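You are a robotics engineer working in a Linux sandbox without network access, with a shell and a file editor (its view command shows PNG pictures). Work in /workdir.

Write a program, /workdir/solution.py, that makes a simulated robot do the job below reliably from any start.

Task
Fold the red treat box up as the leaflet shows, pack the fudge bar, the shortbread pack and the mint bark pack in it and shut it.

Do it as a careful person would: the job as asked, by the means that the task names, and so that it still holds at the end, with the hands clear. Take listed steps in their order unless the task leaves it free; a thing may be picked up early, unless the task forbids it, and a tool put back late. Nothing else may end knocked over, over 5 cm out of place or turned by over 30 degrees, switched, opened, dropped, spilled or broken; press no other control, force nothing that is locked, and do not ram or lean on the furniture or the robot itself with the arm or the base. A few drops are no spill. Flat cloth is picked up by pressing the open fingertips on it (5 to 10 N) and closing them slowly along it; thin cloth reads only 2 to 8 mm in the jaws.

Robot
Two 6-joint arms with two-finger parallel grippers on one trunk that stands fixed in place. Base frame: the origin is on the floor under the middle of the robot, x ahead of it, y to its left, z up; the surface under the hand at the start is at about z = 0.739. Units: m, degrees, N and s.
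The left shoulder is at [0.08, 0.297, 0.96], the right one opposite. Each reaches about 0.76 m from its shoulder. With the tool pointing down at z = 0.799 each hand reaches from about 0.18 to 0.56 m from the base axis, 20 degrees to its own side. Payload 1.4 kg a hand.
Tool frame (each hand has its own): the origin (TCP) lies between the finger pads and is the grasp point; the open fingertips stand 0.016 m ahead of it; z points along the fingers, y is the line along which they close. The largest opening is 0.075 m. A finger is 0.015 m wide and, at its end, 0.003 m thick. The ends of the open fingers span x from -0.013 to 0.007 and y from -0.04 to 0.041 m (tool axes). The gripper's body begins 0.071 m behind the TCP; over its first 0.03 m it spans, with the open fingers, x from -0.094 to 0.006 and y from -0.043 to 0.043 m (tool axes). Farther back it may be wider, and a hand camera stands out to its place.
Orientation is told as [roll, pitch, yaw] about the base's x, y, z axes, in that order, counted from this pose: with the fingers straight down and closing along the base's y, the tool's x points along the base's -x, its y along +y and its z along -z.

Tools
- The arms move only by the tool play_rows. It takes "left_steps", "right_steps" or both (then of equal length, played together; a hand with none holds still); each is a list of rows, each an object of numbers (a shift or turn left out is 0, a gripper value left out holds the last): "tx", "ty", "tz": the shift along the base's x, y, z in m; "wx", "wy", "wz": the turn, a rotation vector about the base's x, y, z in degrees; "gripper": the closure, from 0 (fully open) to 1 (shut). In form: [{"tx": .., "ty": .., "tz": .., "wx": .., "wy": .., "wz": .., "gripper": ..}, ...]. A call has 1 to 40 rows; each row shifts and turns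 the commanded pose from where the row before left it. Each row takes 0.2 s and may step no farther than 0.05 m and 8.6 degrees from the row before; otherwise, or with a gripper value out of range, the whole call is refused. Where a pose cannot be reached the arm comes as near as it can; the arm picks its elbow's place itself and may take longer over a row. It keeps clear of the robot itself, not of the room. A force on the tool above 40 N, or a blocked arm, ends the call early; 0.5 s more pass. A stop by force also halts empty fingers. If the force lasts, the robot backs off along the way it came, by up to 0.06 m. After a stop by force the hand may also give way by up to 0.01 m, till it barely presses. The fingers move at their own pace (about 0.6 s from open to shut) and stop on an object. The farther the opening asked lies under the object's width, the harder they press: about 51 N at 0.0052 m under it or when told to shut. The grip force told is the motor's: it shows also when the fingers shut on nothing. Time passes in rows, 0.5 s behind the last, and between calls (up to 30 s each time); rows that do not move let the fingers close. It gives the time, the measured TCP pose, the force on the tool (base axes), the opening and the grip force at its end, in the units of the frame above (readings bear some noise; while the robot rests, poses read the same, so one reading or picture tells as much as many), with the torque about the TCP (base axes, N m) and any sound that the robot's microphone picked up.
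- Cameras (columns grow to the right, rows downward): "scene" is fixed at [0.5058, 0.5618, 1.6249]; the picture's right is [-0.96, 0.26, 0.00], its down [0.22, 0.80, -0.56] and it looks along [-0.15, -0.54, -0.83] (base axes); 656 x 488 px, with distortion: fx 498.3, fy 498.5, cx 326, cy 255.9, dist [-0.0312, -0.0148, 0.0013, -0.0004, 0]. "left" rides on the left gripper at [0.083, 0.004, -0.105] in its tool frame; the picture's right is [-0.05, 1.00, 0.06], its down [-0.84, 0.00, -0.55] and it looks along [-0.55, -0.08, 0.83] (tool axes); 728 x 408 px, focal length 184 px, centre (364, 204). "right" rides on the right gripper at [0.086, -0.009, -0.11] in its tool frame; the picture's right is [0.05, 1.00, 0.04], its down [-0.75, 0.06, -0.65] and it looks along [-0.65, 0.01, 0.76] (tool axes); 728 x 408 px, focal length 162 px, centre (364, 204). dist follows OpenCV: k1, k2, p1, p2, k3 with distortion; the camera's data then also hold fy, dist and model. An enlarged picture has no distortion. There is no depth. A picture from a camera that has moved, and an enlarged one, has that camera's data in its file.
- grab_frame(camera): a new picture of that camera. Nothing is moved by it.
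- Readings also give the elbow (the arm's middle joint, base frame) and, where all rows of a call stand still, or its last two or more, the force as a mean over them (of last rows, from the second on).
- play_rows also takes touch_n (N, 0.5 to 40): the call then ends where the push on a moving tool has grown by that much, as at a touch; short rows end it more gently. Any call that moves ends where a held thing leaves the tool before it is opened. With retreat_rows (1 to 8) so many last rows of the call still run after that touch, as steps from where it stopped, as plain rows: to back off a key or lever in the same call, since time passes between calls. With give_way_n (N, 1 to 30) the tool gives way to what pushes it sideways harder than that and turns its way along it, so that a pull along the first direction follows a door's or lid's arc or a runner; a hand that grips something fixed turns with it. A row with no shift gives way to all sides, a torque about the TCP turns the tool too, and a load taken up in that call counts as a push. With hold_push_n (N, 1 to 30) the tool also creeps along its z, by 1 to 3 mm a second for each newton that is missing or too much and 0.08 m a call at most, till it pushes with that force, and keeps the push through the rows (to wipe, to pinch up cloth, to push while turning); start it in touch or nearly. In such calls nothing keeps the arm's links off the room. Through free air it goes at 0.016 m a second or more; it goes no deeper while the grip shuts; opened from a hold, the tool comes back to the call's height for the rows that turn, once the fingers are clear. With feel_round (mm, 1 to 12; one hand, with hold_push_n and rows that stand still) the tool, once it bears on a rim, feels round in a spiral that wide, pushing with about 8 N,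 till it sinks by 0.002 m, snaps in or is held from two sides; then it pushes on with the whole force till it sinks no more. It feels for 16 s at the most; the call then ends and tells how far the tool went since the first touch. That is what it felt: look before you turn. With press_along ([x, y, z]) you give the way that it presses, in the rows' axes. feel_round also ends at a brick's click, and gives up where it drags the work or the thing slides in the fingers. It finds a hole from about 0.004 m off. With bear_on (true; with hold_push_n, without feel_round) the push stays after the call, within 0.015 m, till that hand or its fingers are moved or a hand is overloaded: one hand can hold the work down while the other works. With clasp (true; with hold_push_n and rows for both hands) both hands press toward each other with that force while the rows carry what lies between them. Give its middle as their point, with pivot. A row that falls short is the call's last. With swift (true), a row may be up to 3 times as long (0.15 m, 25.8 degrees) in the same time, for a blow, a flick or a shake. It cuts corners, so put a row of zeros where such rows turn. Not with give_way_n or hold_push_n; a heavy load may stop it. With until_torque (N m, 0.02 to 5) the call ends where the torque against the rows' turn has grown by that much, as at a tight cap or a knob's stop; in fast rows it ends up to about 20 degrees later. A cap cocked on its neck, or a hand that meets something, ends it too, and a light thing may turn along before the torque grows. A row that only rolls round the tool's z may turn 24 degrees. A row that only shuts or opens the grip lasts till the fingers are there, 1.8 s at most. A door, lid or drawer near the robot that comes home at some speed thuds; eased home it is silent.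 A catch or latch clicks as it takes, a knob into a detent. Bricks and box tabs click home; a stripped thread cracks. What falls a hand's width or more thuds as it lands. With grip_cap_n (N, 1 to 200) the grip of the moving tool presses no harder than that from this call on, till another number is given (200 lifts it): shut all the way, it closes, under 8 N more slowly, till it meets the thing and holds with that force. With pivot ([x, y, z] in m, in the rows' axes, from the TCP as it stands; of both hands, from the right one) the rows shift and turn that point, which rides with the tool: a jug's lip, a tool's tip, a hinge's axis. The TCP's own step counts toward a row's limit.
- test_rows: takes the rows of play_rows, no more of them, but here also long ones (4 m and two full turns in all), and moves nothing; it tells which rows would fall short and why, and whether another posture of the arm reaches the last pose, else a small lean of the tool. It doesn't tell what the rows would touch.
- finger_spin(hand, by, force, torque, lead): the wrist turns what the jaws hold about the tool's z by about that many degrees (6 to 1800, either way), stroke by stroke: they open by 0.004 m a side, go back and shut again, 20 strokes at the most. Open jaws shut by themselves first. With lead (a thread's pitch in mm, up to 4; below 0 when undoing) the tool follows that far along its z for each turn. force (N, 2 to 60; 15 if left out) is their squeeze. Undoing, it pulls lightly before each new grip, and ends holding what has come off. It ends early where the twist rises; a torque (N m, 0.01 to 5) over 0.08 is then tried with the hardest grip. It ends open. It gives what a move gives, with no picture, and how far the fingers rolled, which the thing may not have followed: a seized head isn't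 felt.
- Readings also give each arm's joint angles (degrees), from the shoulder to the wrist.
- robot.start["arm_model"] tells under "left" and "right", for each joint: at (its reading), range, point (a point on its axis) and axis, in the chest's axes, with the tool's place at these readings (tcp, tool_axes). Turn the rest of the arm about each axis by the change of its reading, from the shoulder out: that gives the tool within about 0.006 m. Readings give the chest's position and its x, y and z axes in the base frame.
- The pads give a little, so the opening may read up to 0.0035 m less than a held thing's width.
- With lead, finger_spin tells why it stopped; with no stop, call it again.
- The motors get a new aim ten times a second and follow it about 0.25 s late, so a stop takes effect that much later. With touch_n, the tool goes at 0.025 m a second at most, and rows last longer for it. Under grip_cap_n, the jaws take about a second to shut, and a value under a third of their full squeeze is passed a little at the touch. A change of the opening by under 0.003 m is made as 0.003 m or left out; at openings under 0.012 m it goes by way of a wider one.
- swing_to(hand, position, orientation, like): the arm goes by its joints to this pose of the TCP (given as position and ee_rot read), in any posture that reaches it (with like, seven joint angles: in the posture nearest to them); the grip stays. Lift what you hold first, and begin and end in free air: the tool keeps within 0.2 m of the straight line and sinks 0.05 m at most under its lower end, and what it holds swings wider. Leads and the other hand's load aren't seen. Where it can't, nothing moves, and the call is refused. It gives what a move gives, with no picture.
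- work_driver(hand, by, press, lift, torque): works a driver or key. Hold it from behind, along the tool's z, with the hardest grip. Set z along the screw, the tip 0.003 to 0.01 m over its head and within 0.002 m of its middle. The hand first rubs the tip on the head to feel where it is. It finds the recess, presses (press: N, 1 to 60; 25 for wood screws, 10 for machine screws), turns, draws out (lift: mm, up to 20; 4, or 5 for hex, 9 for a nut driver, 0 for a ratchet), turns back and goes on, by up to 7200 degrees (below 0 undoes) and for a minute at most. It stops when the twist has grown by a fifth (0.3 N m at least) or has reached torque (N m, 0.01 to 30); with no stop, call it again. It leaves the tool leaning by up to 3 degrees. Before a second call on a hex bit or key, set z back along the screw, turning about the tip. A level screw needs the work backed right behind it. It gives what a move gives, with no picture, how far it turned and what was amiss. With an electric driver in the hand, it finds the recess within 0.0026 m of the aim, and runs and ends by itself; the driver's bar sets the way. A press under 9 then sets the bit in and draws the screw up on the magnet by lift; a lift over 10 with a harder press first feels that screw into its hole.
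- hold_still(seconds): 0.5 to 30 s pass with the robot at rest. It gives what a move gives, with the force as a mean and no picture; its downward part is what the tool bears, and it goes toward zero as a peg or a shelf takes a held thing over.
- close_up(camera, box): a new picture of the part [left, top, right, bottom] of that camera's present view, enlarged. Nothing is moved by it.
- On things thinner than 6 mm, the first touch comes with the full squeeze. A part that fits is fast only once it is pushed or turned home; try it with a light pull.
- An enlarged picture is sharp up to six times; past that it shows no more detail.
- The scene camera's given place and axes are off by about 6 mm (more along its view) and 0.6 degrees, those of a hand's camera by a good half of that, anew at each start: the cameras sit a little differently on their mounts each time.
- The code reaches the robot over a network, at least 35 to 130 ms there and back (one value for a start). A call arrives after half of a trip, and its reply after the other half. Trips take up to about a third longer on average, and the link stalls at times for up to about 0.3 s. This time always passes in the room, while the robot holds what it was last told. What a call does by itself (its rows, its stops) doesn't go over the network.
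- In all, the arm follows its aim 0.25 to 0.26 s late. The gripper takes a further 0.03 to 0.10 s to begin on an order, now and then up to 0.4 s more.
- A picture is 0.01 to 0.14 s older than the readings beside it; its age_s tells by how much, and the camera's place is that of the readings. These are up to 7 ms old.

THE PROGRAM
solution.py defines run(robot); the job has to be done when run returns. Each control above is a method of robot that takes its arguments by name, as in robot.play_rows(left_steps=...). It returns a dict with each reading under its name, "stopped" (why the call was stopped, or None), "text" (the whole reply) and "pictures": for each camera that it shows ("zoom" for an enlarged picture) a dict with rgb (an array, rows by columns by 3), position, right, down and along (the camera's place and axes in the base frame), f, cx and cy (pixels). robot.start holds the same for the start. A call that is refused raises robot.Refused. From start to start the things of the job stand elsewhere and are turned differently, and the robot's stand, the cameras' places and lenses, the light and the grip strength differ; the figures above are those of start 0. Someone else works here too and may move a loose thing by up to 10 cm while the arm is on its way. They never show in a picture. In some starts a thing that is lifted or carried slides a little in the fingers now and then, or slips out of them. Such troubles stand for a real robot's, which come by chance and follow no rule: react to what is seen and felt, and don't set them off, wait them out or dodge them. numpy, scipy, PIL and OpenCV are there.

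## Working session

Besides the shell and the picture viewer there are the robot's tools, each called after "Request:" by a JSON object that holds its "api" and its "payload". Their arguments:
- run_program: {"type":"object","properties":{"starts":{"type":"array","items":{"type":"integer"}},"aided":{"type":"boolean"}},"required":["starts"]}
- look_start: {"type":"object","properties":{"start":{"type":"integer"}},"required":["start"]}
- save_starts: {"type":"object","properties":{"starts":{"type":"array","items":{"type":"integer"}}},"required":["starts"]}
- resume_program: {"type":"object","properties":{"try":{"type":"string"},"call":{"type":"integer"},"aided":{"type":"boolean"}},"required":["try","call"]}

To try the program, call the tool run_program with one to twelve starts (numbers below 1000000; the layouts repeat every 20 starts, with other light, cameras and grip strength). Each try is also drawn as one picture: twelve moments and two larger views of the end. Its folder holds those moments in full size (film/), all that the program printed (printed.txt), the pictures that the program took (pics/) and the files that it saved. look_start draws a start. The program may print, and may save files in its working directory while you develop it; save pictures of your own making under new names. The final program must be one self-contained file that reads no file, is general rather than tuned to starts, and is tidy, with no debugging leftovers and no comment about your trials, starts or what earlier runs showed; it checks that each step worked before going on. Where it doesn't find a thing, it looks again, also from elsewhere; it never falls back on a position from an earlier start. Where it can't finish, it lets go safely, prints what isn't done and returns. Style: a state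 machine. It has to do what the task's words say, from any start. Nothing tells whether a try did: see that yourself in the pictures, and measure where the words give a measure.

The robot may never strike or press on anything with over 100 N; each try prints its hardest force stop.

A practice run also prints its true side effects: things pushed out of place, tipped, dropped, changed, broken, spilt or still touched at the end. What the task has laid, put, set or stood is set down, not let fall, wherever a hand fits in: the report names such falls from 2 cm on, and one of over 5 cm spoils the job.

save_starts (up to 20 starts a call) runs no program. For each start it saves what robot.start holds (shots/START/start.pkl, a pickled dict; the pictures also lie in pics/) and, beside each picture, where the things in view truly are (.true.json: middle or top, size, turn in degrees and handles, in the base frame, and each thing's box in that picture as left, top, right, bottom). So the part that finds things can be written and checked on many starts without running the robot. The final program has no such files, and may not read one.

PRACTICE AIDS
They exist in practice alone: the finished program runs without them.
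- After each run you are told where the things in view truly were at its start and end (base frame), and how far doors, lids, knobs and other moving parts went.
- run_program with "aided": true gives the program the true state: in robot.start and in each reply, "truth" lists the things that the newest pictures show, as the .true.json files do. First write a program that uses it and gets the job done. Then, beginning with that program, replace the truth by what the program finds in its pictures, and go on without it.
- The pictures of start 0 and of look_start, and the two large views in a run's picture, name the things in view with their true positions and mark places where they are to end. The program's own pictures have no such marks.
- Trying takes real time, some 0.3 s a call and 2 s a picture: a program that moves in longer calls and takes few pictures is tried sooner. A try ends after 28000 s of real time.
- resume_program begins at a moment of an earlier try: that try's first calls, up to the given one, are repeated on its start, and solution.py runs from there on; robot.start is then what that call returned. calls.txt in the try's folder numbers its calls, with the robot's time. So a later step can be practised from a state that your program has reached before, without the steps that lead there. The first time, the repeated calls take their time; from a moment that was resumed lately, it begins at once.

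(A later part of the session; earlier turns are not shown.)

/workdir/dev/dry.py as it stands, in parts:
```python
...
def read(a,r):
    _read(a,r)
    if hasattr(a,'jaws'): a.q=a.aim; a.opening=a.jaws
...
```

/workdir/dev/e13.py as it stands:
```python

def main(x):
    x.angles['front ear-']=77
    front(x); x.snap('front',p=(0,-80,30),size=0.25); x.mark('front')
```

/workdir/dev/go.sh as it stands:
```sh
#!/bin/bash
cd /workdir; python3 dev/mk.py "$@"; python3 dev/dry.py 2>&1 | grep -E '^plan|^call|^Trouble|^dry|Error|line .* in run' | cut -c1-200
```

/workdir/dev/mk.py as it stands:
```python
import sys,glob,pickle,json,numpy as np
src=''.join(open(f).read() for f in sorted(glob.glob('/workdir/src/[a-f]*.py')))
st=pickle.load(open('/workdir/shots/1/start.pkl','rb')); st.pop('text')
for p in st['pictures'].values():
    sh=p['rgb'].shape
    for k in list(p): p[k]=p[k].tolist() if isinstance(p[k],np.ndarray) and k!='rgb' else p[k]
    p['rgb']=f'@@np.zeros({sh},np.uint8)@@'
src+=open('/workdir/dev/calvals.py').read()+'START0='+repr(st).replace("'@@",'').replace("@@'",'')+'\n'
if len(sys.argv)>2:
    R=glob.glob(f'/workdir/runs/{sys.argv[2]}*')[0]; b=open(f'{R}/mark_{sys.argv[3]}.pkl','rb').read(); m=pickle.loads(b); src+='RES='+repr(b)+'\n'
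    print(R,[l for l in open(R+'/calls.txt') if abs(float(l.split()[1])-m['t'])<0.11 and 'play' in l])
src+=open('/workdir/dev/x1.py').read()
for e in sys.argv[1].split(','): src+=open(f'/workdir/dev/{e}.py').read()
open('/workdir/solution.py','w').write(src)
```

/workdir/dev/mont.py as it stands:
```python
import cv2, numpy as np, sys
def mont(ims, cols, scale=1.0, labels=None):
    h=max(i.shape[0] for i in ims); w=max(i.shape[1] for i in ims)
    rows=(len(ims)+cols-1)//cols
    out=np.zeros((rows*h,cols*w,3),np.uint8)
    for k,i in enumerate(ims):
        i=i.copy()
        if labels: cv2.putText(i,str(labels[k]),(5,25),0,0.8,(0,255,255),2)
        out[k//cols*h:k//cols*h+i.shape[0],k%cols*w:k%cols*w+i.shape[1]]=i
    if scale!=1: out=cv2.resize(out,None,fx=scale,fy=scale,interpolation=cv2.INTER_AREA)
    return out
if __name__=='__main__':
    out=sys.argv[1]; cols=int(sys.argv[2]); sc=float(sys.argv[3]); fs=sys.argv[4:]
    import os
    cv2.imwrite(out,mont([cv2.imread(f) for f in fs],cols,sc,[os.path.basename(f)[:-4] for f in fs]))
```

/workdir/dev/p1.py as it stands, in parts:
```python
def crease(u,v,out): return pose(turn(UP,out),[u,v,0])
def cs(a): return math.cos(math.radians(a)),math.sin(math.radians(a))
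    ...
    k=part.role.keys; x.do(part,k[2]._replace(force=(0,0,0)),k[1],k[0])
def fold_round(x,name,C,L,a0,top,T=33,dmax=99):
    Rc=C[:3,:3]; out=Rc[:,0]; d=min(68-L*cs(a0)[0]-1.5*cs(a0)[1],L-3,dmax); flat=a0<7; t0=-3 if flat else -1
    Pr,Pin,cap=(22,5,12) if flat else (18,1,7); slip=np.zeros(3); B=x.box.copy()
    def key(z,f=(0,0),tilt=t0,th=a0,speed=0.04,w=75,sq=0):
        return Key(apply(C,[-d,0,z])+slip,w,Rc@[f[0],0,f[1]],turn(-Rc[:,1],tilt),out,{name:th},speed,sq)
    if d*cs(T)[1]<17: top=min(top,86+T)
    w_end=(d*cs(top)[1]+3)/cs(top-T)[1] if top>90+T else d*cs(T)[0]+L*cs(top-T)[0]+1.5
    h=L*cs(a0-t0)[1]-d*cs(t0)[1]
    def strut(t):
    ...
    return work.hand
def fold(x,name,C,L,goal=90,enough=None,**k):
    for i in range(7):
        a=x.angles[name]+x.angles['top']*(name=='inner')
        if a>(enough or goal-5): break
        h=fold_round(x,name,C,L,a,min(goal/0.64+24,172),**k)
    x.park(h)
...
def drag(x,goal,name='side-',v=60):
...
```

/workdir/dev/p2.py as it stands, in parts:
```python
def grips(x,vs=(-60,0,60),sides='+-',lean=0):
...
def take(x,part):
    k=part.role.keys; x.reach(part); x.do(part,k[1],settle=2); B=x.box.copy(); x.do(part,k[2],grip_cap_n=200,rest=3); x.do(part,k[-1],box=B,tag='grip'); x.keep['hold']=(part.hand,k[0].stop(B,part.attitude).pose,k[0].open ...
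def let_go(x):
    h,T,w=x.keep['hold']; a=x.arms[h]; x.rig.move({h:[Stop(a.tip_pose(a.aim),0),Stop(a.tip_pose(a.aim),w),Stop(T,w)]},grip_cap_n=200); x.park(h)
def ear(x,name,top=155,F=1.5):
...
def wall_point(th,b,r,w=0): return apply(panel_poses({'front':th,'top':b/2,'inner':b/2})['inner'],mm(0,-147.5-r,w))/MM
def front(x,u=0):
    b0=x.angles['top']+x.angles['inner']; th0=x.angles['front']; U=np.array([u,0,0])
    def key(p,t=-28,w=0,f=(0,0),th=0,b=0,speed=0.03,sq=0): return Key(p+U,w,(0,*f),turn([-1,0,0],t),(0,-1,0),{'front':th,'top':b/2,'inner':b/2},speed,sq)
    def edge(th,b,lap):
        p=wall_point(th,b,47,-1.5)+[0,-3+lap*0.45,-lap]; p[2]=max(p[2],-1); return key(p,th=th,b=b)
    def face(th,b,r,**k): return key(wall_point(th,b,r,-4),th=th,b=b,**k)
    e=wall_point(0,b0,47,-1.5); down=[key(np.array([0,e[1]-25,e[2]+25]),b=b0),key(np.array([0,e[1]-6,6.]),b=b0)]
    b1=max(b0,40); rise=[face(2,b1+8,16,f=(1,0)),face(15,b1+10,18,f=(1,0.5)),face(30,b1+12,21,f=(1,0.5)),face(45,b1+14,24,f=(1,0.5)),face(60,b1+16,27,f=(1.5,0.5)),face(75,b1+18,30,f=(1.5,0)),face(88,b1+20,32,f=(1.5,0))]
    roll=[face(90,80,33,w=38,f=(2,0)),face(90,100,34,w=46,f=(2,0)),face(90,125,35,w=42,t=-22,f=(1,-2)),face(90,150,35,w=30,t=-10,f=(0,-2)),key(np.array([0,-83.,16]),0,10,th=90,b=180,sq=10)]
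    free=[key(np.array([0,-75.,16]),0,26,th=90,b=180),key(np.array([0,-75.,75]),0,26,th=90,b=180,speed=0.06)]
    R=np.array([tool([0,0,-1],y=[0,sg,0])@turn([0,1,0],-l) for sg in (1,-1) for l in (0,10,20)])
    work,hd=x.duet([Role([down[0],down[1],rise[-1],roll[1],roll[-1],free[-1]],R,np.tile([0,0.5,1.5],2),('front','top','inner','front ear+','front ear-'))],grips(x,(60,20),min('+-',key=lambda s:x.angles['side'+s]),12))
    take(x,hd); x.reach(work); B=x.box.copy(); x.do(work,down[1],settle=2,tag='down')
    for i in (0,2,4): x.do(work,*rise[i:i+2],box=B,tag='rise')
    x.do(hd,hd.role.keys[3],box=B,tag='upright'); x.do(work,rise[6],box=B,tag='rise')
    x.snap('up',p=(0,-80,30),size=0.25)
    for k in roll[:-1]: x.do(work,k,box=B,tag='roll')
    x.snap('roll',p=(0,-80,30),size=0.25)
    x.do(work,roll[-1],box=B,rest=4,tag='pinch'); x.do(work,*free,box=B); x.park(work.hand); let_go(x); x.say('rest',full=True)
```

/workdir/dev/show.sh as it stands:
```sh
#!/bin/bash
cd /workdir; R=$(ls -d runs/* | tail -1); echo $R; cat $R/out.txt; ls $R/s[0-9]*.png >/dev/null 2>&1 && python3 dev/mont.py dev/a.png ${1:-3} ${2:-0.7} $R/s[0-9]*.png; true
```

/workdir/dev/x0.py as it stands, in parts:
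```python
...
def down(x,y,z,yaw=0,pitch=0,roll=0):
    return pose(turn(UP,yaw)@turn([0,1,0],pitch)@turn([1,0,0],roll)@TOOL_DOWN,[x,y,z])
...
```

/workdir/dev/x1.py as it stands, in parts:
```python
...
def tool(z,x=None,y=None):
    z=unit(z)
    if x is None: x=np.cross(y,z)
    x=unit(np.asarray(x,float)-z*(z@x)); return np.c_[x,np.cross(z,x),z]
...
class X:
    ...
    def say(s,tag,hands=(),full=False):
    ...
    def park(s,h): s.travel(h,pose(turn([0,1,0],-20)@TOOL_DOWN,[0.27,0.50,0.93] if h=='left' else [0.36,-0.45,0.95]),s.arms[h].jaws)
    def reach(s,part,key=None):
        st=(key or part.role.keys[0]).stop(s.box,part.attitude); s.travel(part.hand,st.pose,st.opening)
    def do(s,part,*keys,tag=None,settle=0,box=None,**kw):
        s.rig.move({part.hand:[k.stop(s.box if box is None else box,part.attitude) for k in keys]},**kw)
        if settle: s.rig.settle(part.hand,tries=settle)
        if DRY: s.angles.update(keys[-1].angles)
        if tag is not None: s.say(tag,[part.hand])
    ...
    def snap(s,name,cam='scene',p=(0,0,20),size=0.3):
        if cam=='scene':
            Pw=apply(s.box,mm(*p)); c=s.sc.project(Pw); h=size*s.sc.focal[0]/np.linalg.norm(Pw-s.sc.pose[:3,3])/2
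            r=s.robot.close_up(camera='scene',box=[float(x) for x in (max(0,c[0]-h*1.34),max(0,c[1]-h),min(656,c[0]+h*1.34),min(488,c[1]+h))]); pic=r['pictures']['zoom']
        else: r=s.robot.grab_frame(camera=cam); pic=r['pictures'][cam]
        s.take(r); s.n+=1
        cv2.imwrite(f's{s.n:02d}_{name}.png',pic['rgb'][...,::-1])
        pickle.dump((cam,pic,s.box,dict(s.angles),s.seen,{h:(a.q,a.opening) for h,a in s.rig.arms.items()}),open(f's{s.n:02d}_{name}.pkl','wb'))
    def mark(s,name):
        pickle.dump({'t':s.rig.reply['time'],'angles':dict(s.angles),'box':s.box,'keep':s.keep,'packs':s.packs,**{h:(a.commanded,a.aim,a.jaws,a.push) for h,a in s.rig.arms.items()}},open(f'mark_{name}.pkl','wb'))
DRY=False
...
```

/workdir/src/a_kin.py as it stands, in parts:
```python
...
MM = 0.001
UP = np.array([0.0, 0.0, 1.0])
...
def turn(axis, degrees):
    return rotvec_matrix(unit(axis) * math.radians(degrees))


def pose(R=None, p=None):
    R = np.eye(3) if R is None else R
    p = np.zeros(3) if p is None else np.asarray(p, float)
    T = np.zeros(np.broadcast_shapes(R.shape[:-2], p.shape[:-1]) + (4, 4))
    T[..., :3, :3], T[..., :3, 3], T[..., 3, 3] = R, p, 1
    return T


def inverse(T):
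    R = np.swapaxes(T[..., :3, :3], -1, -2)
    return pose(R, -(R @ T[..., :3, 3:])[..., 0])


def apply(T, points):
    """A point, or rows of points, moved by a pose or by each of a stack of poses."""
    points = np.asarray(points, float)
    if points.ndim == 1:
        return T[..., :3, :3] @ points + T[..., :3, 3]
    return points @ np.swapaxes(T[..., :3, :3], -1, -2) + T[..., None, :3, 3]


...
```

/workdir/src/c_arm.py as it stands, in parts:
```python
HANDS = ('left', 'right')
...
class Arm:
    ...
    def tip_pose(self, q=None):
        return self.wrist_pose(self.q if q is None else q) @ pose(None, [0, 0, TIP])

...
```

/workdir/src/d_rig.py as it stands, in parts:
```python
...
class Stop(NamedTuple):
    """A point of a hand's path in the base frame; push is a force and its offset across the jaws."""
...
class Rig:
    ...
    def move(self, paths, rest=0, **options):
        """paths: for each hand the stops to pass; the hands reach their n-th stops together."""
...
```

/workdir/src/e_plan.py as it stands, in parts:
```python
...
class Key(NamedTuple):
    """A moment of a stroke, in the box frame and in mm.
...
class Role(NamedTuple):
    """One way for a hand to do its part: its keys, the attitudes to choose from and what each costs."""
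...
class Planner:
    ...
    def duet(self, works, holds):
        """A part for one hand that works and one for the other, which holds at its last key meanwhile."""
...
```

View /workdir/dev/a.png

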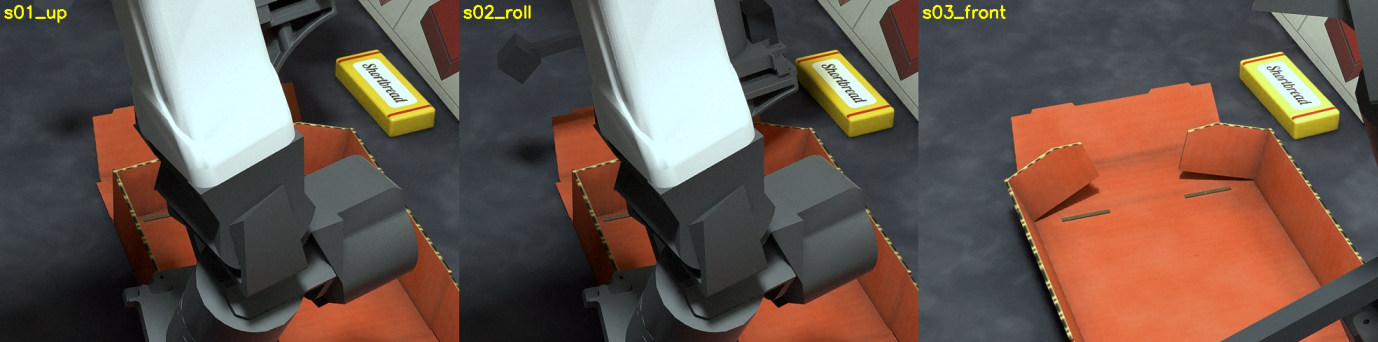

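```bash
cd /workdir
python3 - <<'E'
s=open('dev/p2.py').read()
a=s.index("def front(")
s=s[:a]+'''def front(x,u=0):
    b0=x.angles['top']+x.angles['inner']; th0=x.angles['front']; U=np.array([u,0,0])
    def key(p,t=-28,w=0,f=(0,0),th=0,b=0,speed=0.03,sq=0): return Key(p+U,w,(0,*f),turn([-1,0,0],t),(0,-1,0),{'front':th,'top':b/2,'inner':b/2},speed,sq)
    def at(v,z,**k): return key(np.array([0,v,z],float),**k)
    def face(th,b,r,**k): return key(wall_point(th,b,r,-4),th=th,b=b,**k)
    e=wall_point(0,b0,47,-1.5); down=[at(e[1]-25,e[2]+25,b=b0,t=-36),at(e[1]-8,0,b=b0,t=-36)]
    rise=[at(max(-178,e[1]+8),3,t=-36,f=(2,0),b=b0+15),at(-155,12,t=-36,f=(3,1),th=15,b=b0+30),at(-135,22,t=-34,f=(3,1),th=35,b=b0+20),at(-115,32,t=-30,f=(3,1),th=60,b=b0),at(-102,38,f=(3,0.5),th=78,b=b0)]
    b1=b0+30; over=[at(-95,48,f=(3,0),th=90,b=b0),face(90,b1,8,f=(2,0)),face(90,b1+5,20,f=(1.5,0))]
    roll=[face(90,max(b1+10,80),28,w=34,f=(1.5,-1)),face(90,105,31,w=42,f=(1.5,-3)),face(90,125,33,w=40,t=-22,f=(1,-3)),face(90,150,34,w=28,t=-10,f=(0,-3)),key(np.array([0,-83.,16]),0,10,th=90,b=180,sq=10)]
    free=[key(np.array([0,-75.,16]),0,26,th=90,b=180),key(np.array([0,-75.,75]),0,26,th=90,b=180,speed=0.06)]
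    R=np.array([tool([0,0,-1],y=[0,sg,0])@turn([0,1,0],-l) for sg in (1,-1) for l in (0,10,20)])
    work,hd=x.duet([Role([down[0],down[1],rise[-1],roll[1],roll[-1],free[-1]],R,np.tile([0,0.5,1.5],2),('front','top','inner','front ear+','front ear-'),70)],grips(x,(60,20),min('+-',key=lambda s:x.angles['side'+s]),12))
    take(x,hd); x.reach(work); B=x.box.copy(); x.do(work,down[1],settle=2,tag='down')
    for k in rise: x.do(work,k,box=B,tag='rise')
    x.do(hd,hd.role.keys[3],box=B,tag='upright')
    for k in over: x.do(work,k,box=B,tag='over')
    for k in roll[:-1]: x.do(work,k,box=B,tag='roll')
    x.snap('roll',hd.hand)
    x.do(work,roll[-1],box=B,rest=4,tag='pinch'); x.do(work,*free,box=B); x.park(work.hand); let_go(x); x.say('rest',full=True)
'''
s=s.replace("def let_go(x):\n    h,T,w=x.keep['hold']; a=x.arms[h]; x.rig.move({h:[Stop(a.tip_pose(a.aim),0),Stop(a.tip_pose(a.aim),w),Stop(T,w)]},grip_cap_n=200)","def let_go(x):\n    h,T,w=x.keep['hold']; a=x.arms[h]; T=a.tip_pose(a.aim); x.rig.move({h:[Stop(T,0),Stop(T,0.06),Stop(pose(None,UP*0.05)@T,0.06)]},grip_cap_n=200)")
open('dev/p2.py','w').write(s)
E
dev/go.sh p1,p2,e13 038 ears
```

```text
/workdir/runs/038_start1 ['212 467.6 s play_rows\n']
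dry ok
plan 0.1s left at(0 -75 75) z(0 0 -100) x(100 0 0) -0.0; right at(91 60 23) z(0 -50 -87) x(0 -87 50) -4.6;
```

Request:
{"api": "resume_program", "payload": {"try": "038_start1", "call": 212, "aided": true}}

```text
start 1: the program ran to its end; ended at 521 s after 30 calls; force stops 0; side effects: none; picture: runs/041_start1/film.png
truly, at the start (base frame, m): red treat box middle [0.365, 0.037, 0.74], turned -179.0 degrees; fudge bar middle [0.206, 0.441, 0.749], turned -117.0 degrees; red treat box inside top [0.365, 0.035, 0.742], turned -179.0 degrees; shortbread pack middle [0.525, 0.138, 0.748], turned -92.0 degrees; mint bark pack middle [0.586, -0.322, 0.748], turned 9.0 degrees; red treat box wall top middle [0.363, 0.181, 0.74], turned to -0.0 degrees (shut 90.0, open 0.0); red treat box front wall middle [0.363, 0.153, 0.74], turned to -0.0 degrees (shut 90.0, open 0.0); red treat box inner wall middle [0.362, 0.208, 0.74], turned to 0.0 degrees (shut 90.0, open 0.0); red treat box right front ear middle [0.252, 0.153, 0.74], turned to -0.0 degrees (shut 90.0, open 0.0); red treat box left front ear middle [0.474, 0.156, 0.74], turned to -0.0 degrees (shut 90.0, open 0.0); red treat box right back ear middle [0.255, -0.081, 0.74], turned to 0.0 degrees (shut 90.0, open 0.0); red treat box right side middle [0.253, 0.035, 0.74], turned to 0.0 degrees (shut 90.0, open 0.0); red treat box back wall middle [0.366, -0.08, 0.74], turned to -0.0 degrees (shut 90.0, open 0.0); red treat box left side middle [0.476, 0.038, 0.74], turned to 0.0 degrees (shut 90.0, open 0.0); red treat box right lid wing middle [0.267, -0.195, 0.74], turned to 0.0 degrees (shut 90.0, open 0.0); red treat box lid middle [0.368, -0.191, 0.74], turned to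 0.0 degrees (shut 90.0, open 0.0)
truly, at the end (base frame, m): red treat box middle [0.393, -0.047, 0.74], turned -180.0 degrees; fudge bar middle [0.206, 0.441, 0.749], turned -117.0 degrees; red treat box inside top [0.393, -0.049, 0.742], turned -180.0 degrees; shortbread pack middle [0.54, 0.139, 0.748], turned -84.0 degrees; mint bark pack middle [0.586, -0.322, 0.748], turned 9.0 degrees; red treat box lid flap middle [0.395, -0.381, 0.74], turned to 0.0 degrees (shut 90.0, open 0.0); red treat box lid middle [0.394, -0.275, 0.74], turned to 0.0 degrees (shut 90.0, open 0.0); red treat box right lid wing middle [0.293, -0.278, 0.74], turned to 0.0 degrees (shut 90.0, open 0.0); red treat box left lid wing middle [0.495, -0.277, 0.74], turned to 0.0 degrees (shut 90.0, open 0.0); red treat box right back ear middle [0.298, -0.163, 0.763], turned to 0.1 degrees (shut 90.0, open 0.0); red treat box back wall middle [0.394, -0.164, 0.74], turned to 0.1 degrees (shut 90.0, open 0.0); red treat box left back ear middle [0.485, -0.163, 0.764], turned to 0.0 degrees (shut 90.0, open 0.0); spray bottle middle [0.709, -0.453, 0.874], turned -158.0 degrees; red treat box inner wall middle [0.392, 0.112, 0.762], turned to 62.1 degrees (shut 90.0, open 0.0)
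truly, parts that move: red treat box wall top turns from 90 (shut) to 0 (open) degrees: -0 at the start, -0.2 to 10.6 on the way, -0.2 at the end; red treat box front wall turns from 90 (shut) to 0 (open) degrees: -0 at the start, -0.2 to 10.1 on the way, -0.2 at the end; red treat box inner wall turns from 90 (shut) to 0 (open) degrees: 0 at the start, 0 to 121.2 on the way, 62.1 at the end; red treat box right front ear turns from 90 (shut) to 0 (open) degrees: -0 at the start, -0 to 79.6 on the way, 79.5 at the end; red treat box left front ear turns from 90 (shut) to 0 (open) degrees: -0 at the start, -0 to 77.1 on the way, 76.9 at the end; red treat box right back ear turns from 90 (shut) to 0 (open) degrees: 0 at the start, 0 to 0.1 on the way, 0.1 at the end; red treat box right side turns from 90 (shut) to 0 (open) degrees: 0 at the start, 0 to 92 on the way, 67.6 at the end; red treat box back wall turns from 90 (shut) to 0 (open) degrees: -0 at the start, -0.1 to 0.1 on the way, 0.1 at the end
```

```bash
cd /workdir && dev/show.sh 3 0.8
```

```text
runs/041_start1
plan 0.1s left at(0 -75 75) z(0 0 -100) x(100 0 0) -0.0; right at(91 60 23) z(0 -50 -87) x(0 -87 50) -4.6;
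grip R(91 62 24) e(-5 0 1) F(0 -1 12) o2.2/54N box(379 -46 -179) inner=53? front ear+=80 front ear-=77 side+=76 side-=78
down L(-1 -184 -1) e(-1 0 -1) F(1 -2 4) box(380 -46 -179)
rise L(2 -164 2) e(2 3 -1) F(-2 -1 -4) box(380 -46 -179)
rise L(3 -152 14) e(3 3 2) F(0 -2 -5) box(380 -46 -179) top=2 front=3 inner=63
rise L(2 -143 20) e(1 -8 -2) F(0 -7 -4) box(380 -47 -179) top=6 front=7 inner=86
rise L(4 -118 34) e(1 -2 2) F(-1 -4 -3) box(381 -47 -180) top=11 front=10 inner=121
rise L(5 -91 44) e(3 12 6) F(3 -3 -2) box(381 -47 -180) top=-0 front=0 inner=64
upright R(84 62 24) e(-2 2 0) F(5 2 20) o2.2/55N box(381 -47 -179) inner=62 side+=92
over L(6 -85 53) e(4 11 5) F(-1 -1 -4) box(381 -47 -179)
over L(6 -73 60) e(4 7 1) F(1 -2 -3) box(381 -47 -179)
over L(4 -63 62) e(2 5 4) F(6 -5 2) box(381 -47 -179)
roll L(7 -69 50) e(5 5 2) F(-1 1 4) o34.1/0N box(381 -47 -179)
roll L(10 -75 33) e(8 -1 -6) F(0 1 2) o42.0/0N box(381 -47 -179)
roll L(7 -77 21) e(4 -2 -8) F(7 -4 2) o38.9/0N box(381 -47 -179)
roll L(7 -87 12) e(5 -8 -9) F(7 -6 2) o27.1/0N box(381 -47 -179)
pinch L(4 -89 17) e(2 -1 1) F(8 -7 1) box(381 -47 -179)
rest box(393 -47 -180) inner=62 front ear+=80? front ear-=77? side+=92? side-=78?
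```

View /workdir/dev/a.png

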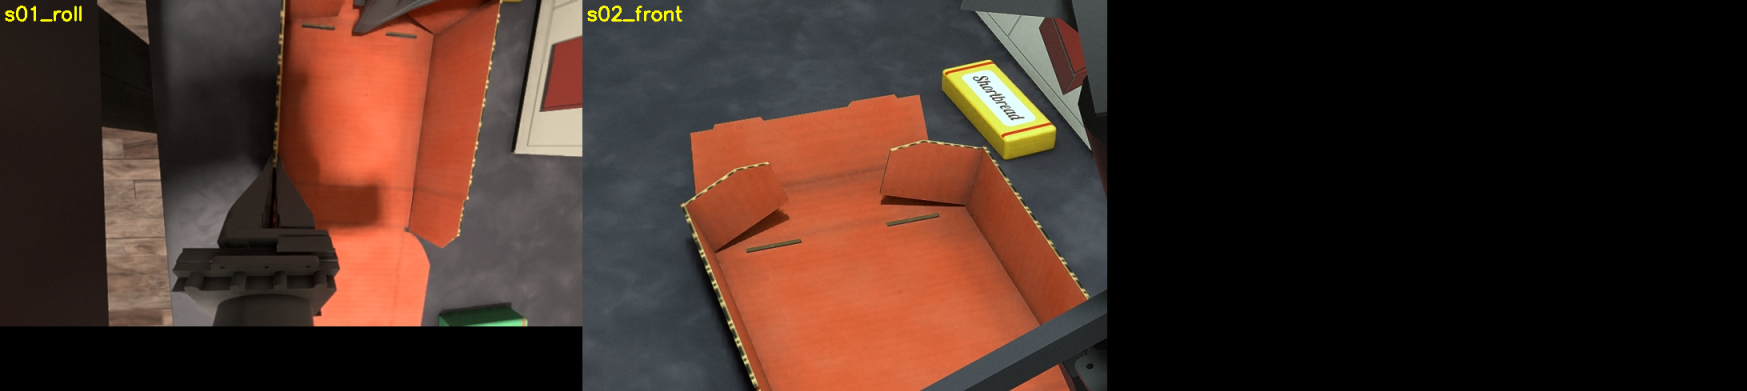

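```bash
cd /workdir
python3 - <<'E'
s=open('dev/p2.py').read()
a=s.index("    rise=[at(max"); b=s.index("    roll=[")
s=s[:a]+'''    rise=[at(e[1]+10,0,t=-36,f=(2,0),b=b0),face(8,b0+12,32,t=-36,f=(2,1)),face(20,b0+24,30,t=-36,f=(2,1.5)),face(40,b0+20,28,t=-34,f=(1.5,0.7)),face(60,b0+18,28,t=-30,f=(1.5,0.3)),face(78,b0+18,28,f=(1.5,0))]
    b1=b0+20; over=[face(90,b1+5,28,f=(1.5,0)),face(90,b1+25,28,f=(3,-2))]
'''+s[b:]
s=s.replace("w=34,f=(1.5,-1))","w=34,f=(2,-3))")
open('dev/p2.py','w').write(s)
E
sed -i '/front ear/d' dev/e13.py
dev/go.sh p1,p2,e13 034 ears
```

```text
/workdir/runs/034_start1 ['166 376.0 s play_rows\n']
dry ok
plan 0.1s left at(0 -75 75) z(0 0 -100) x(100 0 0) -0.0; right at(91 60 23) z(0 -50 -87) x(0 -87 50) -10.9;
```

Request:
{"api": "resume_program", "payload": {"try": "034_start1", "call": 166, "aided": true}}

```text
start 1: the program ran to its end; ended at 429 s after 31 calls; force stops 0; side effects: none; picture: runs/042_start1/film.png
truly, at the start (base frame, m): red treat box middle [0.365, 0.037, 0.74], turned -179.0 degrees; fudge bar middle [0.206, 0.441, 0.749], turned -117.0 degrees; red treat box inside top [0.365, 0.035, 0.742], turned -179.0 degrees; shortbread pack middle [0.525, 0.138, 0.748], turned -92.0 degrees; mint bark pack middle [0.586, -0.322, 0.748], turned 9.0 degrees; red treat box wall top middle [0.363, 0.181, 0.74], turned to -0.0 degrees (shut 90.0, open 0.0); red treat box front wall middle [0.363, 0.153, 0.74], turned to -0.0 degrees (shut 90.0, open 0.0); red treat box inner wall middle [0.362, 0.208, 0.74], turned to 0.0 degrees (shut 90.0, open 0.0); red treat box right front ear middle [0.252, 0.153, 0.74], turned to -0.0 degrees (shut 90.0, open 0.0); red treat box left front ear middle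 [0.474, 0.156, 0.74], turned to -0.0 degrees (shut 90.0, open 0.0); red treat box right back ear middle [0.255, -0.081, 0.74], turned to 0.0 degrees (shut 90.0, open 0.0); red treat box right side middle [0.253, 0.035, 0.74], turned to 0.0 degrees (shut 90.0, open 0.0); red treat box back wall middle [0.366, -0.08, 0.74], turned to -0.0 degrees (shut 90.0, open 0.0); red treat box left side middle [0.476, 0.038, 0.74], turned to 0.0 degrees (shut 90.0, open 0.0); red treat box right lid wing middle [0.267, -0.195, 0.74], turned to 0.0 degrees (shut 90.0, open 0.0); red treat box lid middle [0.368, -0.191, 0.74], turned to 0.0 degrees (shut 90.0, open 0.0)
truly, at the end (base frame, m): red treat box middle [0.379, -0.03, 0.74], turned -179.0 degrees; fudge bar middle [0.206, 0.441, 0.749], turned -117.0 degrees; red treat box inside top [0.379, -0.031, 0.742], turned -179.0 degrees; shortbread pack middle [0.54, 0.139, 0.748], turned -84.0 degrees; mint bark pack middle [0.586, -0.322, 0.748], turned 9.0 degrees; red treat box lid flap middle [0.386, -0.363, 0.74], turned to 0.0 degrees (shut 90.0, open 0.0); red treat box lid middle [0.384, -0.257, 0.74], turned to 0.0 degrees (shut 90.0, open 0.0); red treat box right lid wing middle [0.283, -0.262, 0.74], turned to 0.1 degrees (shut 90.0, open 0.0); red treat box left lid wing middle [0.485, -0.258, 0.74], turned to 0.0 degrees (shut 90.0, open 0.0); red treat box right back ear middle [0.288, -0.147, 0.764], turned to -0.6 degrees (shut 90.0, open 0.0); spray bottle middle [0.709, -0.453, 0.874], turned -158.0 degrees; red treat box back wall middle [0.381, -0.146, 0.74], turned to -0.0 degrees (shut 90.0, open 0.0); red treat box left back ear middle [0.472, -0.143, 0.764], turned to 0.0 degrees (shut 90.0, open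 0.0); red treat box inner wall middle [0.376, 0.091, 0.809], turned to 11.9 degrees (shut 90.0, open 0.0)
truly, parts that move: red treat box wall top turns from 90 (shut) to 0 (open) degrees: -0 at the start, -0 to 65 on the way, 34 at the end; red treat box front wall turns from 90 (shut) to 0 (open) degrees: -0 at the start, -0 to 90.6 on the way, 51 at the end; red treat box inner wall turns from 90 (shut) to 0 (open) degrees: 0 at the start, 0 to 27.6 on the way, 11.9 at the end; red treat box right front ear turns from 90 (shut) to 0 (open) degrees: -0 at the start, -0 to 90.1 on the way, 75.4 at the end; red treat box left front ear turns from 90 (shut) to 0 (open) degrees: -0 at the start, -0 to 104.1 on the way, 87.7 at the end; red treat box right back ear turns from 90 (shut) to 0 (open) degrees: 0 at the start, -1.1 to 0 on the way, -0.6 at the end; red treat box right side turns from 90 (shut) to 0 (open) degrees: 0 at the start, 0 to 92 on the way, 74.6 at the end; red treat box back wall turns from 90 (shut) to 0 (open) degrees: -0 at the start, -0.2 to -0 on the way, -0 at the end
```

```bash
cd /workdir && dev/show.sh 3 0.7
```

```text
runs/042_start1
plan 0.1s left at(0 -75 75) z(0 0 -100) x(100 0 0) -0.0; right at(91 60 23) z(0 -50 -87) x(0 -87 50) -10.9;
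grip R(91 61 23) e(-3 1 0) F(-1 0 13) o2.2/55N box(373 -28 -179) top=4 inner=8? front ear+=70 front ear-=75 side+=77 side-=78
down L(1 -203 0) e(1 -1 0) F(2 0 -2) box(374 -28 -179)
rise L(2 -189 0) e(2 -5 0) F(-6 -6 0) box(374 -28 -179)
rise L(1 -182 22) e(0 -5 -1) F(0 -6 -3) box(374 -29 -179) top=11 front=4 inner=17
rise L(2 -168 45) e(0 -4 2) F(1 -5 -3) box(374 -29 -179) top=17 front=14 inner=24
rise L(3 -151 62) e(1 -4 0) F(0 -5 -5) box(374 -29 -179) top=19 front=28
rise L(4 -125 77) e(2 -2 0) F(0 -4 -3) box(375 -29 -179) top=17 front=51 inner=22 front ear+=77 front ear-=77 side-=76
rise L(4 -99 84) e(3 -1 2) F(7 -5 2) box(375 -29 -179) top=14 front=72 inner=18 front ear+=84 front ear-=84 side-=75
upright R(84 61 23) e(-2 2 -1) F(6 0 19) o2.2/54N box(375 -29 -179) front ear+=89 side+=92
over L(4 -77 83) e(2 0 3) F(7 -5 2) box(375 -29 -179) front=88 front ear-=89
over L(4 -67 78) e(3 1 4) F(5 -7 4) box(375 -29 -179) top=19 front=90 inner=24 front ear-=94
roll L(3 -70 65) e(1 7 10) F(0 0 9) o34.5/0N box(375 -29 -179) top=32 inner=28 front ear-=98 side-=77
roll L(4 -66 65) e(2 9 26) F(2 -5 18) o41.8/0N box(375 -29 -179) top=36 inner=22
roll L(4 -66 63) e(2 10 34) F(5 -8 18) o38.5/0N box(375 -29 -179) top=42 inner=20 front ear-=100
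roll L(4 -69 55) e(2 11 34) F(4 -6 18) o26.8/0N box(375 -29 -179) top=58 inner=17 front ear-=104 side-=81
pinch L(4 -81 51) e(2 9 35) F(6 -6 14) box(375 -29 -179) top=65 side-=84
rest box(379 -29 -179) top=65? front=90? inner=12 front ear+=90? front ear-=104? side+=92? side-=84?
```

View /workdir/dev/a.png

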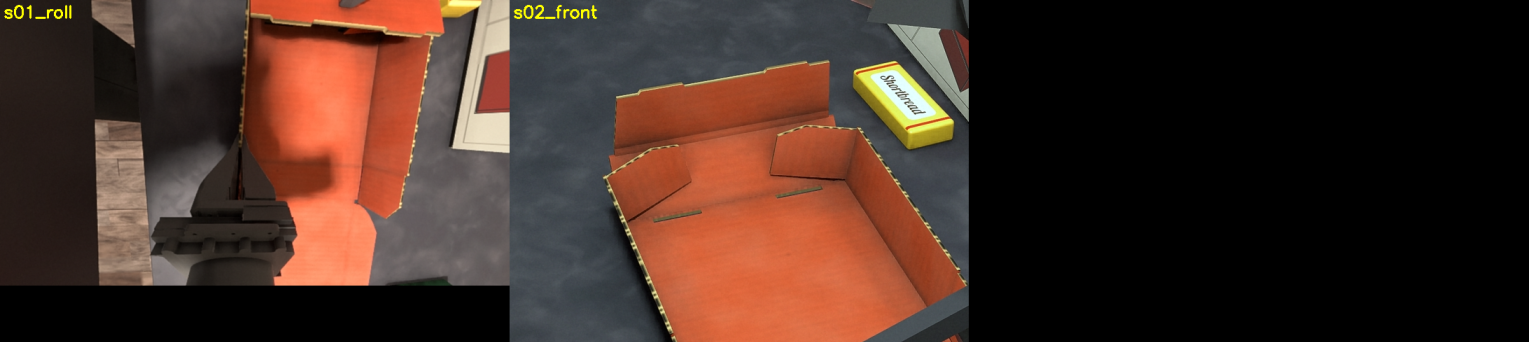

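```bash
cd /workdir
cat runs/029*/out.txt | cut -c1-170; echo; cat runs/033*/out.txt | cut -c1-190
```

```text
start box(365 37 -179)
plan 0.0s left at(-68 -20 60) z(0 0 -100) x(0 -100 0) -0.1;
pinch L(-97 -18 -5) e(4 3 -5) F(-10 3 22) o66.2/14N box(366 37 -179)
up L(-90 -17 10) e(6 3 -7) F(-6 -2 24) o60.1/9N box(365 37 -179) side-=43
free L(-114 -16 69) e(-9 4 3) F(9 -7 1) box(365 37 -179) side-=17
plan 1.1s left at(-102 -20 75) z(0 59 -81) x(0 -81 -59) -1.1; right at(50 80 2) z(13 -22 -97) x(85 -47 22) -0.1;
hold R(55 84 0) e(5 4 -2) F(1 -1 22) box(365 37 -179)
down L(-146 -21 1) e(3 -1 1) F(4 -2 5) box(365 37 -179)
edge L(-135 -18 3) e(-3 2 -7) F(-13 2 -2) box(365 37 -179)
edge L(-129 -17 18) e(-15 -8 -14) F(-12 0 -3) box(358 40 -176) side-=36
top150 L(-109 -16 33) e(-45 -4 13) F(-7 -7 10) box(351 43 -172) side-=66
free L(-117 -16 41) e(-8 -4 -1) F(6 -3 0) box(345 45 -169) side-=58
top165 L(-115 -14 35) e(-64 6 24) F(-8 -4 9) box(345 45 -169) side-=51
free L(-105 -17 43) e(-1 0 1) F(6 -4 1) box(343 46 -168) side-=38
parked box(343 46 -168)
plan why left (-146 60 46) [ 0 10 10 10] [ -50. 231. 1000. 1000.]
plan why right (-146 60 46) [ 0 10 10 10] [-146. 199. 1000. 1000.]

plan 0.0s left at(-68 0 2) z(0 0 -100) x(0 -100 0) -0.0;
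d19 w21 68/15:1 F22 | 59/8:48 F24 slip(4 -1) box(366 37 -179) side-=20
d21 w23 70/8:21 F19 | 48/6:65 F17 | 48/5:65 F25 slip(10 -4) box(362 36 -179) side-=33
d26 w27 69/5:34 F17 | 34/0:96 F19 | 25/0:106 F24 slip(9 -4) box(359 35 -179) side-=53
d38 w17 54/1:70 F16 | 25/4:136 F17 | 22/5:136 F24 slip(5 -3) box(359 35 -179) side-=73
d46 w20 50/12:89 F16 | 33/4:136 F19 | 30/5:138 F24 slip(3 -2) box(360 35 -179) side-=78
d46 w20 51/7:89 F16 | 33/5:137 F20 | 30/5:139 F25 slip(3 -2) box(360 35 -179) side-=80
plan 0.0s right at(-138 97 74) z(15 -50 -85) x(9 87 -49) -3.0;
grip R(-92 60 27) e(-1 0 -1) F(0 0 1) o2.0/55N box(360 35 -179)
dragged R(-92 61 27) e(1 0 -1) F(5 2 2) o2.0/55N box(398 1 180)
free R(-102 60 69) e(-1 0 -5) F(7 1 0) o29.9/0N box(398 1 180)
plan 0.0s left at(68 -30 2) z(0 17 -98) x(0 -98 -17) -0.5;
d19 w21 65/15:-0 F27 | 50/0:17 F19 slip(2 -2) box(398 1 180) side+=17
d21 w22 63/6:17 F22 | 47/1:50 F17 | 44/6:48 F19 slip(8 -2) box(405 0 179) side+=19
d21 w23 64/8:20 F23 | 44/6:53 F16 | 44/6:53 F20 slip(9 -2) box(411 -1 178) side+=25
d23 w24 64/10:25 F22 | 42/6:62 F17 | 42/6:62 F20 slip(10 -2) box(418 -2 178) side+=31
d25 w26 64/6:32 F24 | 39/4:71 F16 | 37/11:72 F18 slip(12 -3) box(424 -2 177) front ear-=3 side+=37
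d28 w28 64/5:38 F24 | 28/1:111 F17 slip(0 -2) box(424 -2 177) side+=54
d38 w17 53/0:66 F24 | 22/2:129 F16 | 16/2:126 F18 slip(10 -5) box(423 -1 177) side+=67
```

```bash
cd /workdir && python3 - <<'E'
s=open('dev/p1.py').read()
a=s.index("def fold_round"); b=s.index("def fold(")
s=s[:a]+'''def fold_round(x,name,C,L,a0,top,T=36,dmax=99):
    Rc=C[:3,:3]; out=Rc[:,0]; d=min(69-L*cs(a0)[0]-1.5*cs(a0)[1],L+1,dmax); flat=a0<7; t0=-3 if flat else -1
    Pr,Pin,cap=(22,5,12) if flat else (19,4,9); slip=np.zeros(3); B=x.box.copy()
    def key(z,f=(0,0),tilt=t0,th=a0,speed=0.04,w=75,sq=0):
        return Key(apply(C,[-d,0,z])+slip,w,Rc@[f[0],0,f[1]],turn(-Rc[:,1],tilt),out,{name:th},speed,sq)
    def ends(d):
        t=min(top,86+T) if d*cs(T)[1]<17 else min(top,T+math.degrees(math.acos(-min(1,(d*cs(T)[0]-2)/L))))
        return t,(d*cs(t)[1]+3)/cs(t-T)[1] if t>90+T else d*cs(T)[0]+L*cs(t-T)[0]+1.5
    top1,w_end=ends(d)
    h=L*cs(a0-t0)[1]-d*cs(t0)[1]
    def strut(t):
        th=t+math.degrees(math.asin(min(1,(h+d*cs(t)[1])/L))); w=np.clip(d*cs(t)[0]+L*cs(th-t)[0],w_end,75)
        return key(1.5,(-Pin,-Pr),t,th,0.02 if a0<35 else 0.04,w,min(12,w-w_end))
    down=[key(62,tilt=5),key(8,speed=0.08),key(1.5,(0,-3),speed=0.02),key(1.5,(0,-Pr)),key(1.5,(-Pin,-Pr))]
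    up=[strut(t) for t in (t0,T/2,T)]
    R=np.array([tool([0,0,-1],y=sg*out)@turn([0,1,0],-l) for sg in (1,-1) for l in (0,10,20,30)])
    work,=x.duet([Role([down[0],down[-1],up[-1],key(1.5,(-4,-Pr),T,top1,w=w_end)],R,np.tile([0,0.5,1.5,4],2),(name,'inner','top'))],quiet=a0>2)
    arm=x.arms[work.hand]; log=[]
    def inner(B=B):
        M=inverse(B)@arm.tip_pose(); return (M[:3,3]-M[:3,1]*np.sign(M[:3,1]@out)*arm.opening/2)/MM*[1,1,0]
    def tilt(): M=inverse(B)@arm.tip_pose(); return math.degrees(math.asin(M[2,1]*np.sign(M[:3,1]@out)))
    def note():
        x.take(x.rig.reply); log.append('%.0f/%.0f:%.0f t%.0f d%.0f b%.0f'%(arm.opening/MM,x.rig.reply[work.hand+'_gripper_force'],x.angles[name]+x.angles['top']*(name=='inner'),tilt(),(C[:3,3]-inner(x.box))@out,(inverse(B)@x.box)[:3,3]@out/MM))
    x.reach(work); x.do(work,down[1],settle=2)
    try:
        x.do(work,*down[2:],box=B); p0=inner(); log.append('d%.0f'%((C[:3,3]-p0)@out)); x.do(work,up[0],grip_cap_n=cap,rest=4,box=B); note()
        x.do(work,*up[1:],box=B,rest=1); note(); last=1
        while (w_end+2)*MM<arm.opening<last-0.002 and up[-1].angles[name]-T>38:
            slip=inner()-p0; last=arm.opening; top1,w_end=ends(d-slip@out)
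            w=max(last/MM-12,w_end); x.do(work,key(1.5,(-6,-Pr),T,top1,w=w+2,sq=4),rest=3,box=B,grip_cap_n=18 if last<(d*cs(T)[0]+20)*MM else cap); note()
    except Trouble as e: log.append('STOP')
    slip=inner()-p0; t=tilt()
    x.do(work,key(1.5,(0,-10),t),key(1.5,(0,-8),8,speed=0.08),key(1.5,(0,0),8),key(62,tilt=8,speed=0.08),grip_cap_n=200,box=B)
    x.say(f'd{d:.0f} w{w_end:.0f} '+' | '.join(log))
    if DRY: x.angles[name]=min(0.64*(top-18),a0*2+18)
    return work.hand
'''+s[b:]
open('dev/p1.py','w').write(s)
E
cat > dev/e10.py <<'E'

def main(x):
    for h in HANDS: x.park(h)
    fold(x,'side-',crease(-86.5,0,180),49,goal=92,enough=87)
    x.mark('far')
    drag(x,(0.405,0.0,-180))
    fold(x,'side+',crease(86.5,-30,0),49,goal=92,enough=87,T=34)
    x.snap('end'); x.mark('sides')
E
dev/go.sh p1,p2,e10
```

```text
dry ok
plan 0.0s left at(-66 0 2) z(0 0 -100) x(0 -100 0) -0.0;
plan 0.0s right at(-117 99 75) z(-10 0 -99) x(0 100 0) -0.0;
plan 0.0s left at(66 -30 2) z(0 17 -98) x(0 -98 -17) -0.5;
```

Request:
{"api": "run_program", "payload": {"starts": [1], "aided": true}}

```text
start 1: the program ran to its end; ended at 280 s after 132 calls; force stops 0; side effects: none; picture: runs/043_start1/film.png
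truly, at the start (base frame, m): red treat box middle [0.365, 0.037, 0.74], turned -179.0 degrees; fudge bar middle [0.206, 0.441, 0.749], turned -117.0 degrees; red treat box inside top [0.365, 0.035, 0.742], turned -179.0 degrees; shortbread pack middle [0.525, 0.138, 0.748], turned -92.0 degrees; mint bark pack middle [0.586, -0.322, 0.748], turned 9.0 degrees; red treat box wall top middle [0.363, 0.181, 0.74], turned to -0.0 degrees (shut 90.0, open 0.0); red treat box front wall middle [0.363, 0.153, 0.74], turned to -0.0 degrees (shut 90.0, open 0.0); red treat box inner wall middle [0.362, 0.208, 0.74], turned to 0.0 degrees (shut 90.0, open 0.0); red treat box right front ear middle [0.252, 0.153, 0.74], turned to -0.0 degrees (shut 90.0, open 0.0); red treat box left front ear middle [0.474, 0.156, 0.74], turned to -0.0 degrees (shut 90.0, open 0.0); red treat box right back ear middle [0.255, -0.081, 0.74], turned to 0.0 degrees (shut 90.0, open 0.0); red treat box right side middle [0.253, 0.035, 0.74], turned to 0.0 degrees (shut 90.0, open 0.0); red treat box back wall middle [0.366, -0.08, 0.74], turned to -0.0 degrees (shut 90.0, open 0.0); red treat box left side middle [0.476, 0.038, 0.74], turned to 0.0 degrees (shut 90.0, open 0.0); red treat box right lid wing middle [0.267, -0.195, 0.74], turned to 0.0 degrees (shut 90.0, open 0.0); red treat box lid middle [0.368, -0.191, 0.74], turned to 0.0 degrees (shut 90.0, open 0.0)
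truly, at the end (base frame, m): red treat box middle [0.426, 0.004, 0.74], turned 179.0 degrees; fudge bar middle [0.206, 0.441, 0.749], turned -117.0 degrees; red treat box inside top [0.426, 0.002, 0.742], turned 179.0 degrees; shortbread pack middle [0.545, 0.138, 0.748], turned -97.0 degrees; mint bark pack middle [0.586, -0.322, 0.748], turned 9.0 degrees; red treat box lid flap middle [0.42, -0.33, 0.74], turned to 0.0 degrees (shut 90.0, open 0.0); red treat box right lid wing middle [0.32, -0.225, 0.74], turned to 0.0 degrees (shut 90.0, open 0.0); red treat box lid middle [0.422, -0.224, 0.74], turned to 0.0 degrees (shut 90.0, open 0.0); red treat box left lid wing middle [0.523, -0.229, 0.74], turned to 0.0 degrees (shut 90.0, open 0.0); spray bottle middle [0.709, -0.453, 0.874], turned -158.0 degrees; red treat box right back ear middle [0.334, -0.11, 0.764], turned to 0.9 degrees (shut 90.0, open 0.0); red treat box back wall middle [0.424, -0.113, 0.74], turned to -0.0 degrees (shut 90.0, open 0.0); red treat box inner wall middle [0.429, 0.175, 0.74], turned to -0.0 degrees (shut 90.0, open 0.0); red treat box right front ear middle [0.338, 0.123, 0.764], turned to 0.9 degrees (shut 90.0, open 0.0); red treat box left back ear middle [0.519, -0.113, 0.764], turned to -15.6 degrees (shut 90.0, open 0.0); red treat box wall top middle [0.429, 0.148, 0.74], turned to -0.0 degrees (shut 90.0, open 0.0)
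truly, parts that move: red treat box wall top turns from 90 (shut) to 0 (open) degrees: -0 at the start, -0 to -0 on the way, -0 at the end; red treat box front wall turns from 90 (shut) to 0 (open) degrees: -0 at the start, -0 to 0.2 on the way, 0 at the end; red treat box inner wall turns from 90 (shut) to 0 (open) degrees: 0 at the start, 0 to 0 on the way, -0 at the end; red treat box right front ear turns from 90 (shut) to 0 (open) degrees: -0 at the start, -12.9 to 0.9 on the way, 0.9 at the end; red treat box left front ear turns from 90 (shut) to 0 (open) degrees: -0 at the start, -37.2 to -0 on the way, -7.6 at the end; red treat box right back ear turns from 90 (shut) to 0 (open) degrees: 0 at the start, -13 to 0.9 on the way, 0.9 at the end; red treat box right side turns from 90 (shut) to 0 (open) degrees: 0 at the start, 0 to 142.4 on the way, 81.1 at the end; red treat box back wall turns from 90 (shut) to 0 (open) degrees: -0 at the start, -0.2 to 0.1 on the way, -0 at the end
```

```bash
cd /workdir && dev/show.sh 3 0.7
```

```text
runs/043_start1
plan 0.0s left at(-66 0 2) z(0 0 -100) x(0 -100 0) -0.0;
d20 w21 d27 | 69/11:0 t-3 d25 b1 | 55/6:49 t36 d19 b-1 box(362 36 -179) side-=22
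d23 w14 d28 | 70/11:23 t-1 d28 b0 | 43/7:66 t36 d8 b-8 | 43/6:65 t36 d7 b-8 box(352 34 -179) side-=33
d27 w25 d33 | 70/8:35 t-2 d33 b-0 | 30/0:113 t34 d29 b-1 | 23/0:122 t35 d31 b-1 box(351 34 -179) side-=63
d45 w16 d51 | 55/0:79 t-3 d51 b0 | 28/6:141 t35 d48 b-1 | 18/8:146 t38 d42 b-1 box(351 33 -179) front ear-=-5 side-=78 back ear-=-5
d50 w18 d56 | 55/12:90 t-3 d55 b0 | 30/5:142 t35 d52 b-2 | 17/8:149 t38 d45 b-2 box(348 33 -179) front ear-=-10 side-=83 back ear-=-10
d50 w19 d56 | 55/5:89 t-2 d57 b0 | 30/4:144 t34 d53 b-4 | 18/9:150 t38 d45 b-4 box(344 32 -179) front ear-=-12 side-=86 back ear-=-12
d50 w18 d55 | 54/12:90 t-2 d55 b0 | 30/4:144 t34 d55 b0 | 17/8:151 t38 d47 b-0 box(343 31 -179) front ear-=-16 side-=87 back ear-=-16
plan 0.0s right at(-150 94 75) z(5 -26 -96) x(1 97 -26) -1.0;
grip R(-89 59 28) e(-1 -1 0) F(-4 -2 0) o2.2/55N box(343 32 -179)
dragged R(-89 60 27) e(2 1 -1) F(6 2 2) o2.2/55N box(402 0 180) front ear-=-13
free R(-93 59 70) e(-1 -1 -5) F(0 -1 -4) o29.7/0N box(402 0 180)
plan 0.0s left at(67 -30 2) z(0 17 -98) x(0 -98 -17) -0.5;
d20 w21 d18 | 66/10:0 t-2 d18 b1 | 54/0:17 t34 d15 b-1 box(403 0 180) front ear-=-11 side+=17
d22 w23 d18 | 61/14:18 t-0 d16 b0 | 48/0:52 t35 d7 b-6 box(409 0 179) front ear-=-6 side+=22
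d23 w16 d20 | 65/13:22 t-1 d20 b0 | 45/5:63 t35 d7 b-4 | 42/8:61 t36 d4 b-6 | 42/7:60 t35 d4 b-7 box(416 0 179) side+=31
d26 w16 d24 | 64/13:32 t-1 d24 b0 | 38/8:73 t36 d5 b-6 | 31/13:77 t35 d4 b-6 | 26/14:83 t35 d5 b-6 | 15/0:108 t34 d8 b-8 box(424 3 179) side+=54
d39 w20 d37 | 55/0:66 t-1 d37 b0 | 21/3:135 t34 d35 b0 | 18/3:134 t35 d32 b0 box(424 3 179) side+=72
NOTE ['stopped in row 5 (left hand): the held thing left the tool; the commanded pose is now th']
d50 w19 d49 | 54/0:82 t-1 d49 b1 | 30/3:136 t34 d48 b0 | STOP box(425 4 179) side+=78
d50 w18 d55 | 53/20:91 t-2 d52 b-0 | 31/4:138 t33 d51 b-1 | 19/6:142 t36 d39 b-1 box(426 4 179) side+=81
```

```bash
cd /workdir
sed -i 's/else (19,4,9)/else (20,5,4)/' dev/p1.py
cat > dev/e12.py <<'E'

def main(x):
    fold(x,'wing-',crease(-82.2,240,180),40.6,goal=100,enough=86); x.snap('wing',p=(0,230,20))
    fold(x,'flap',crease(0,313.8,90),40.2,goal=100,enough=86); x.snap('flap',p=(0,230,20))
E
dev/go.sh p1,p2,e12 043 sides
```

```text
/workdir/runs/043_start1 ['131 279.6 s play_rows\n']
dry ok
plan 0.0s right at(-54 240 2) z(0 0 -100) x(0 -100 0) -0.0;
plan 0.0s right at(0 285 2) z(-17 0 -98) x(98 0 -17) -0.6;
```

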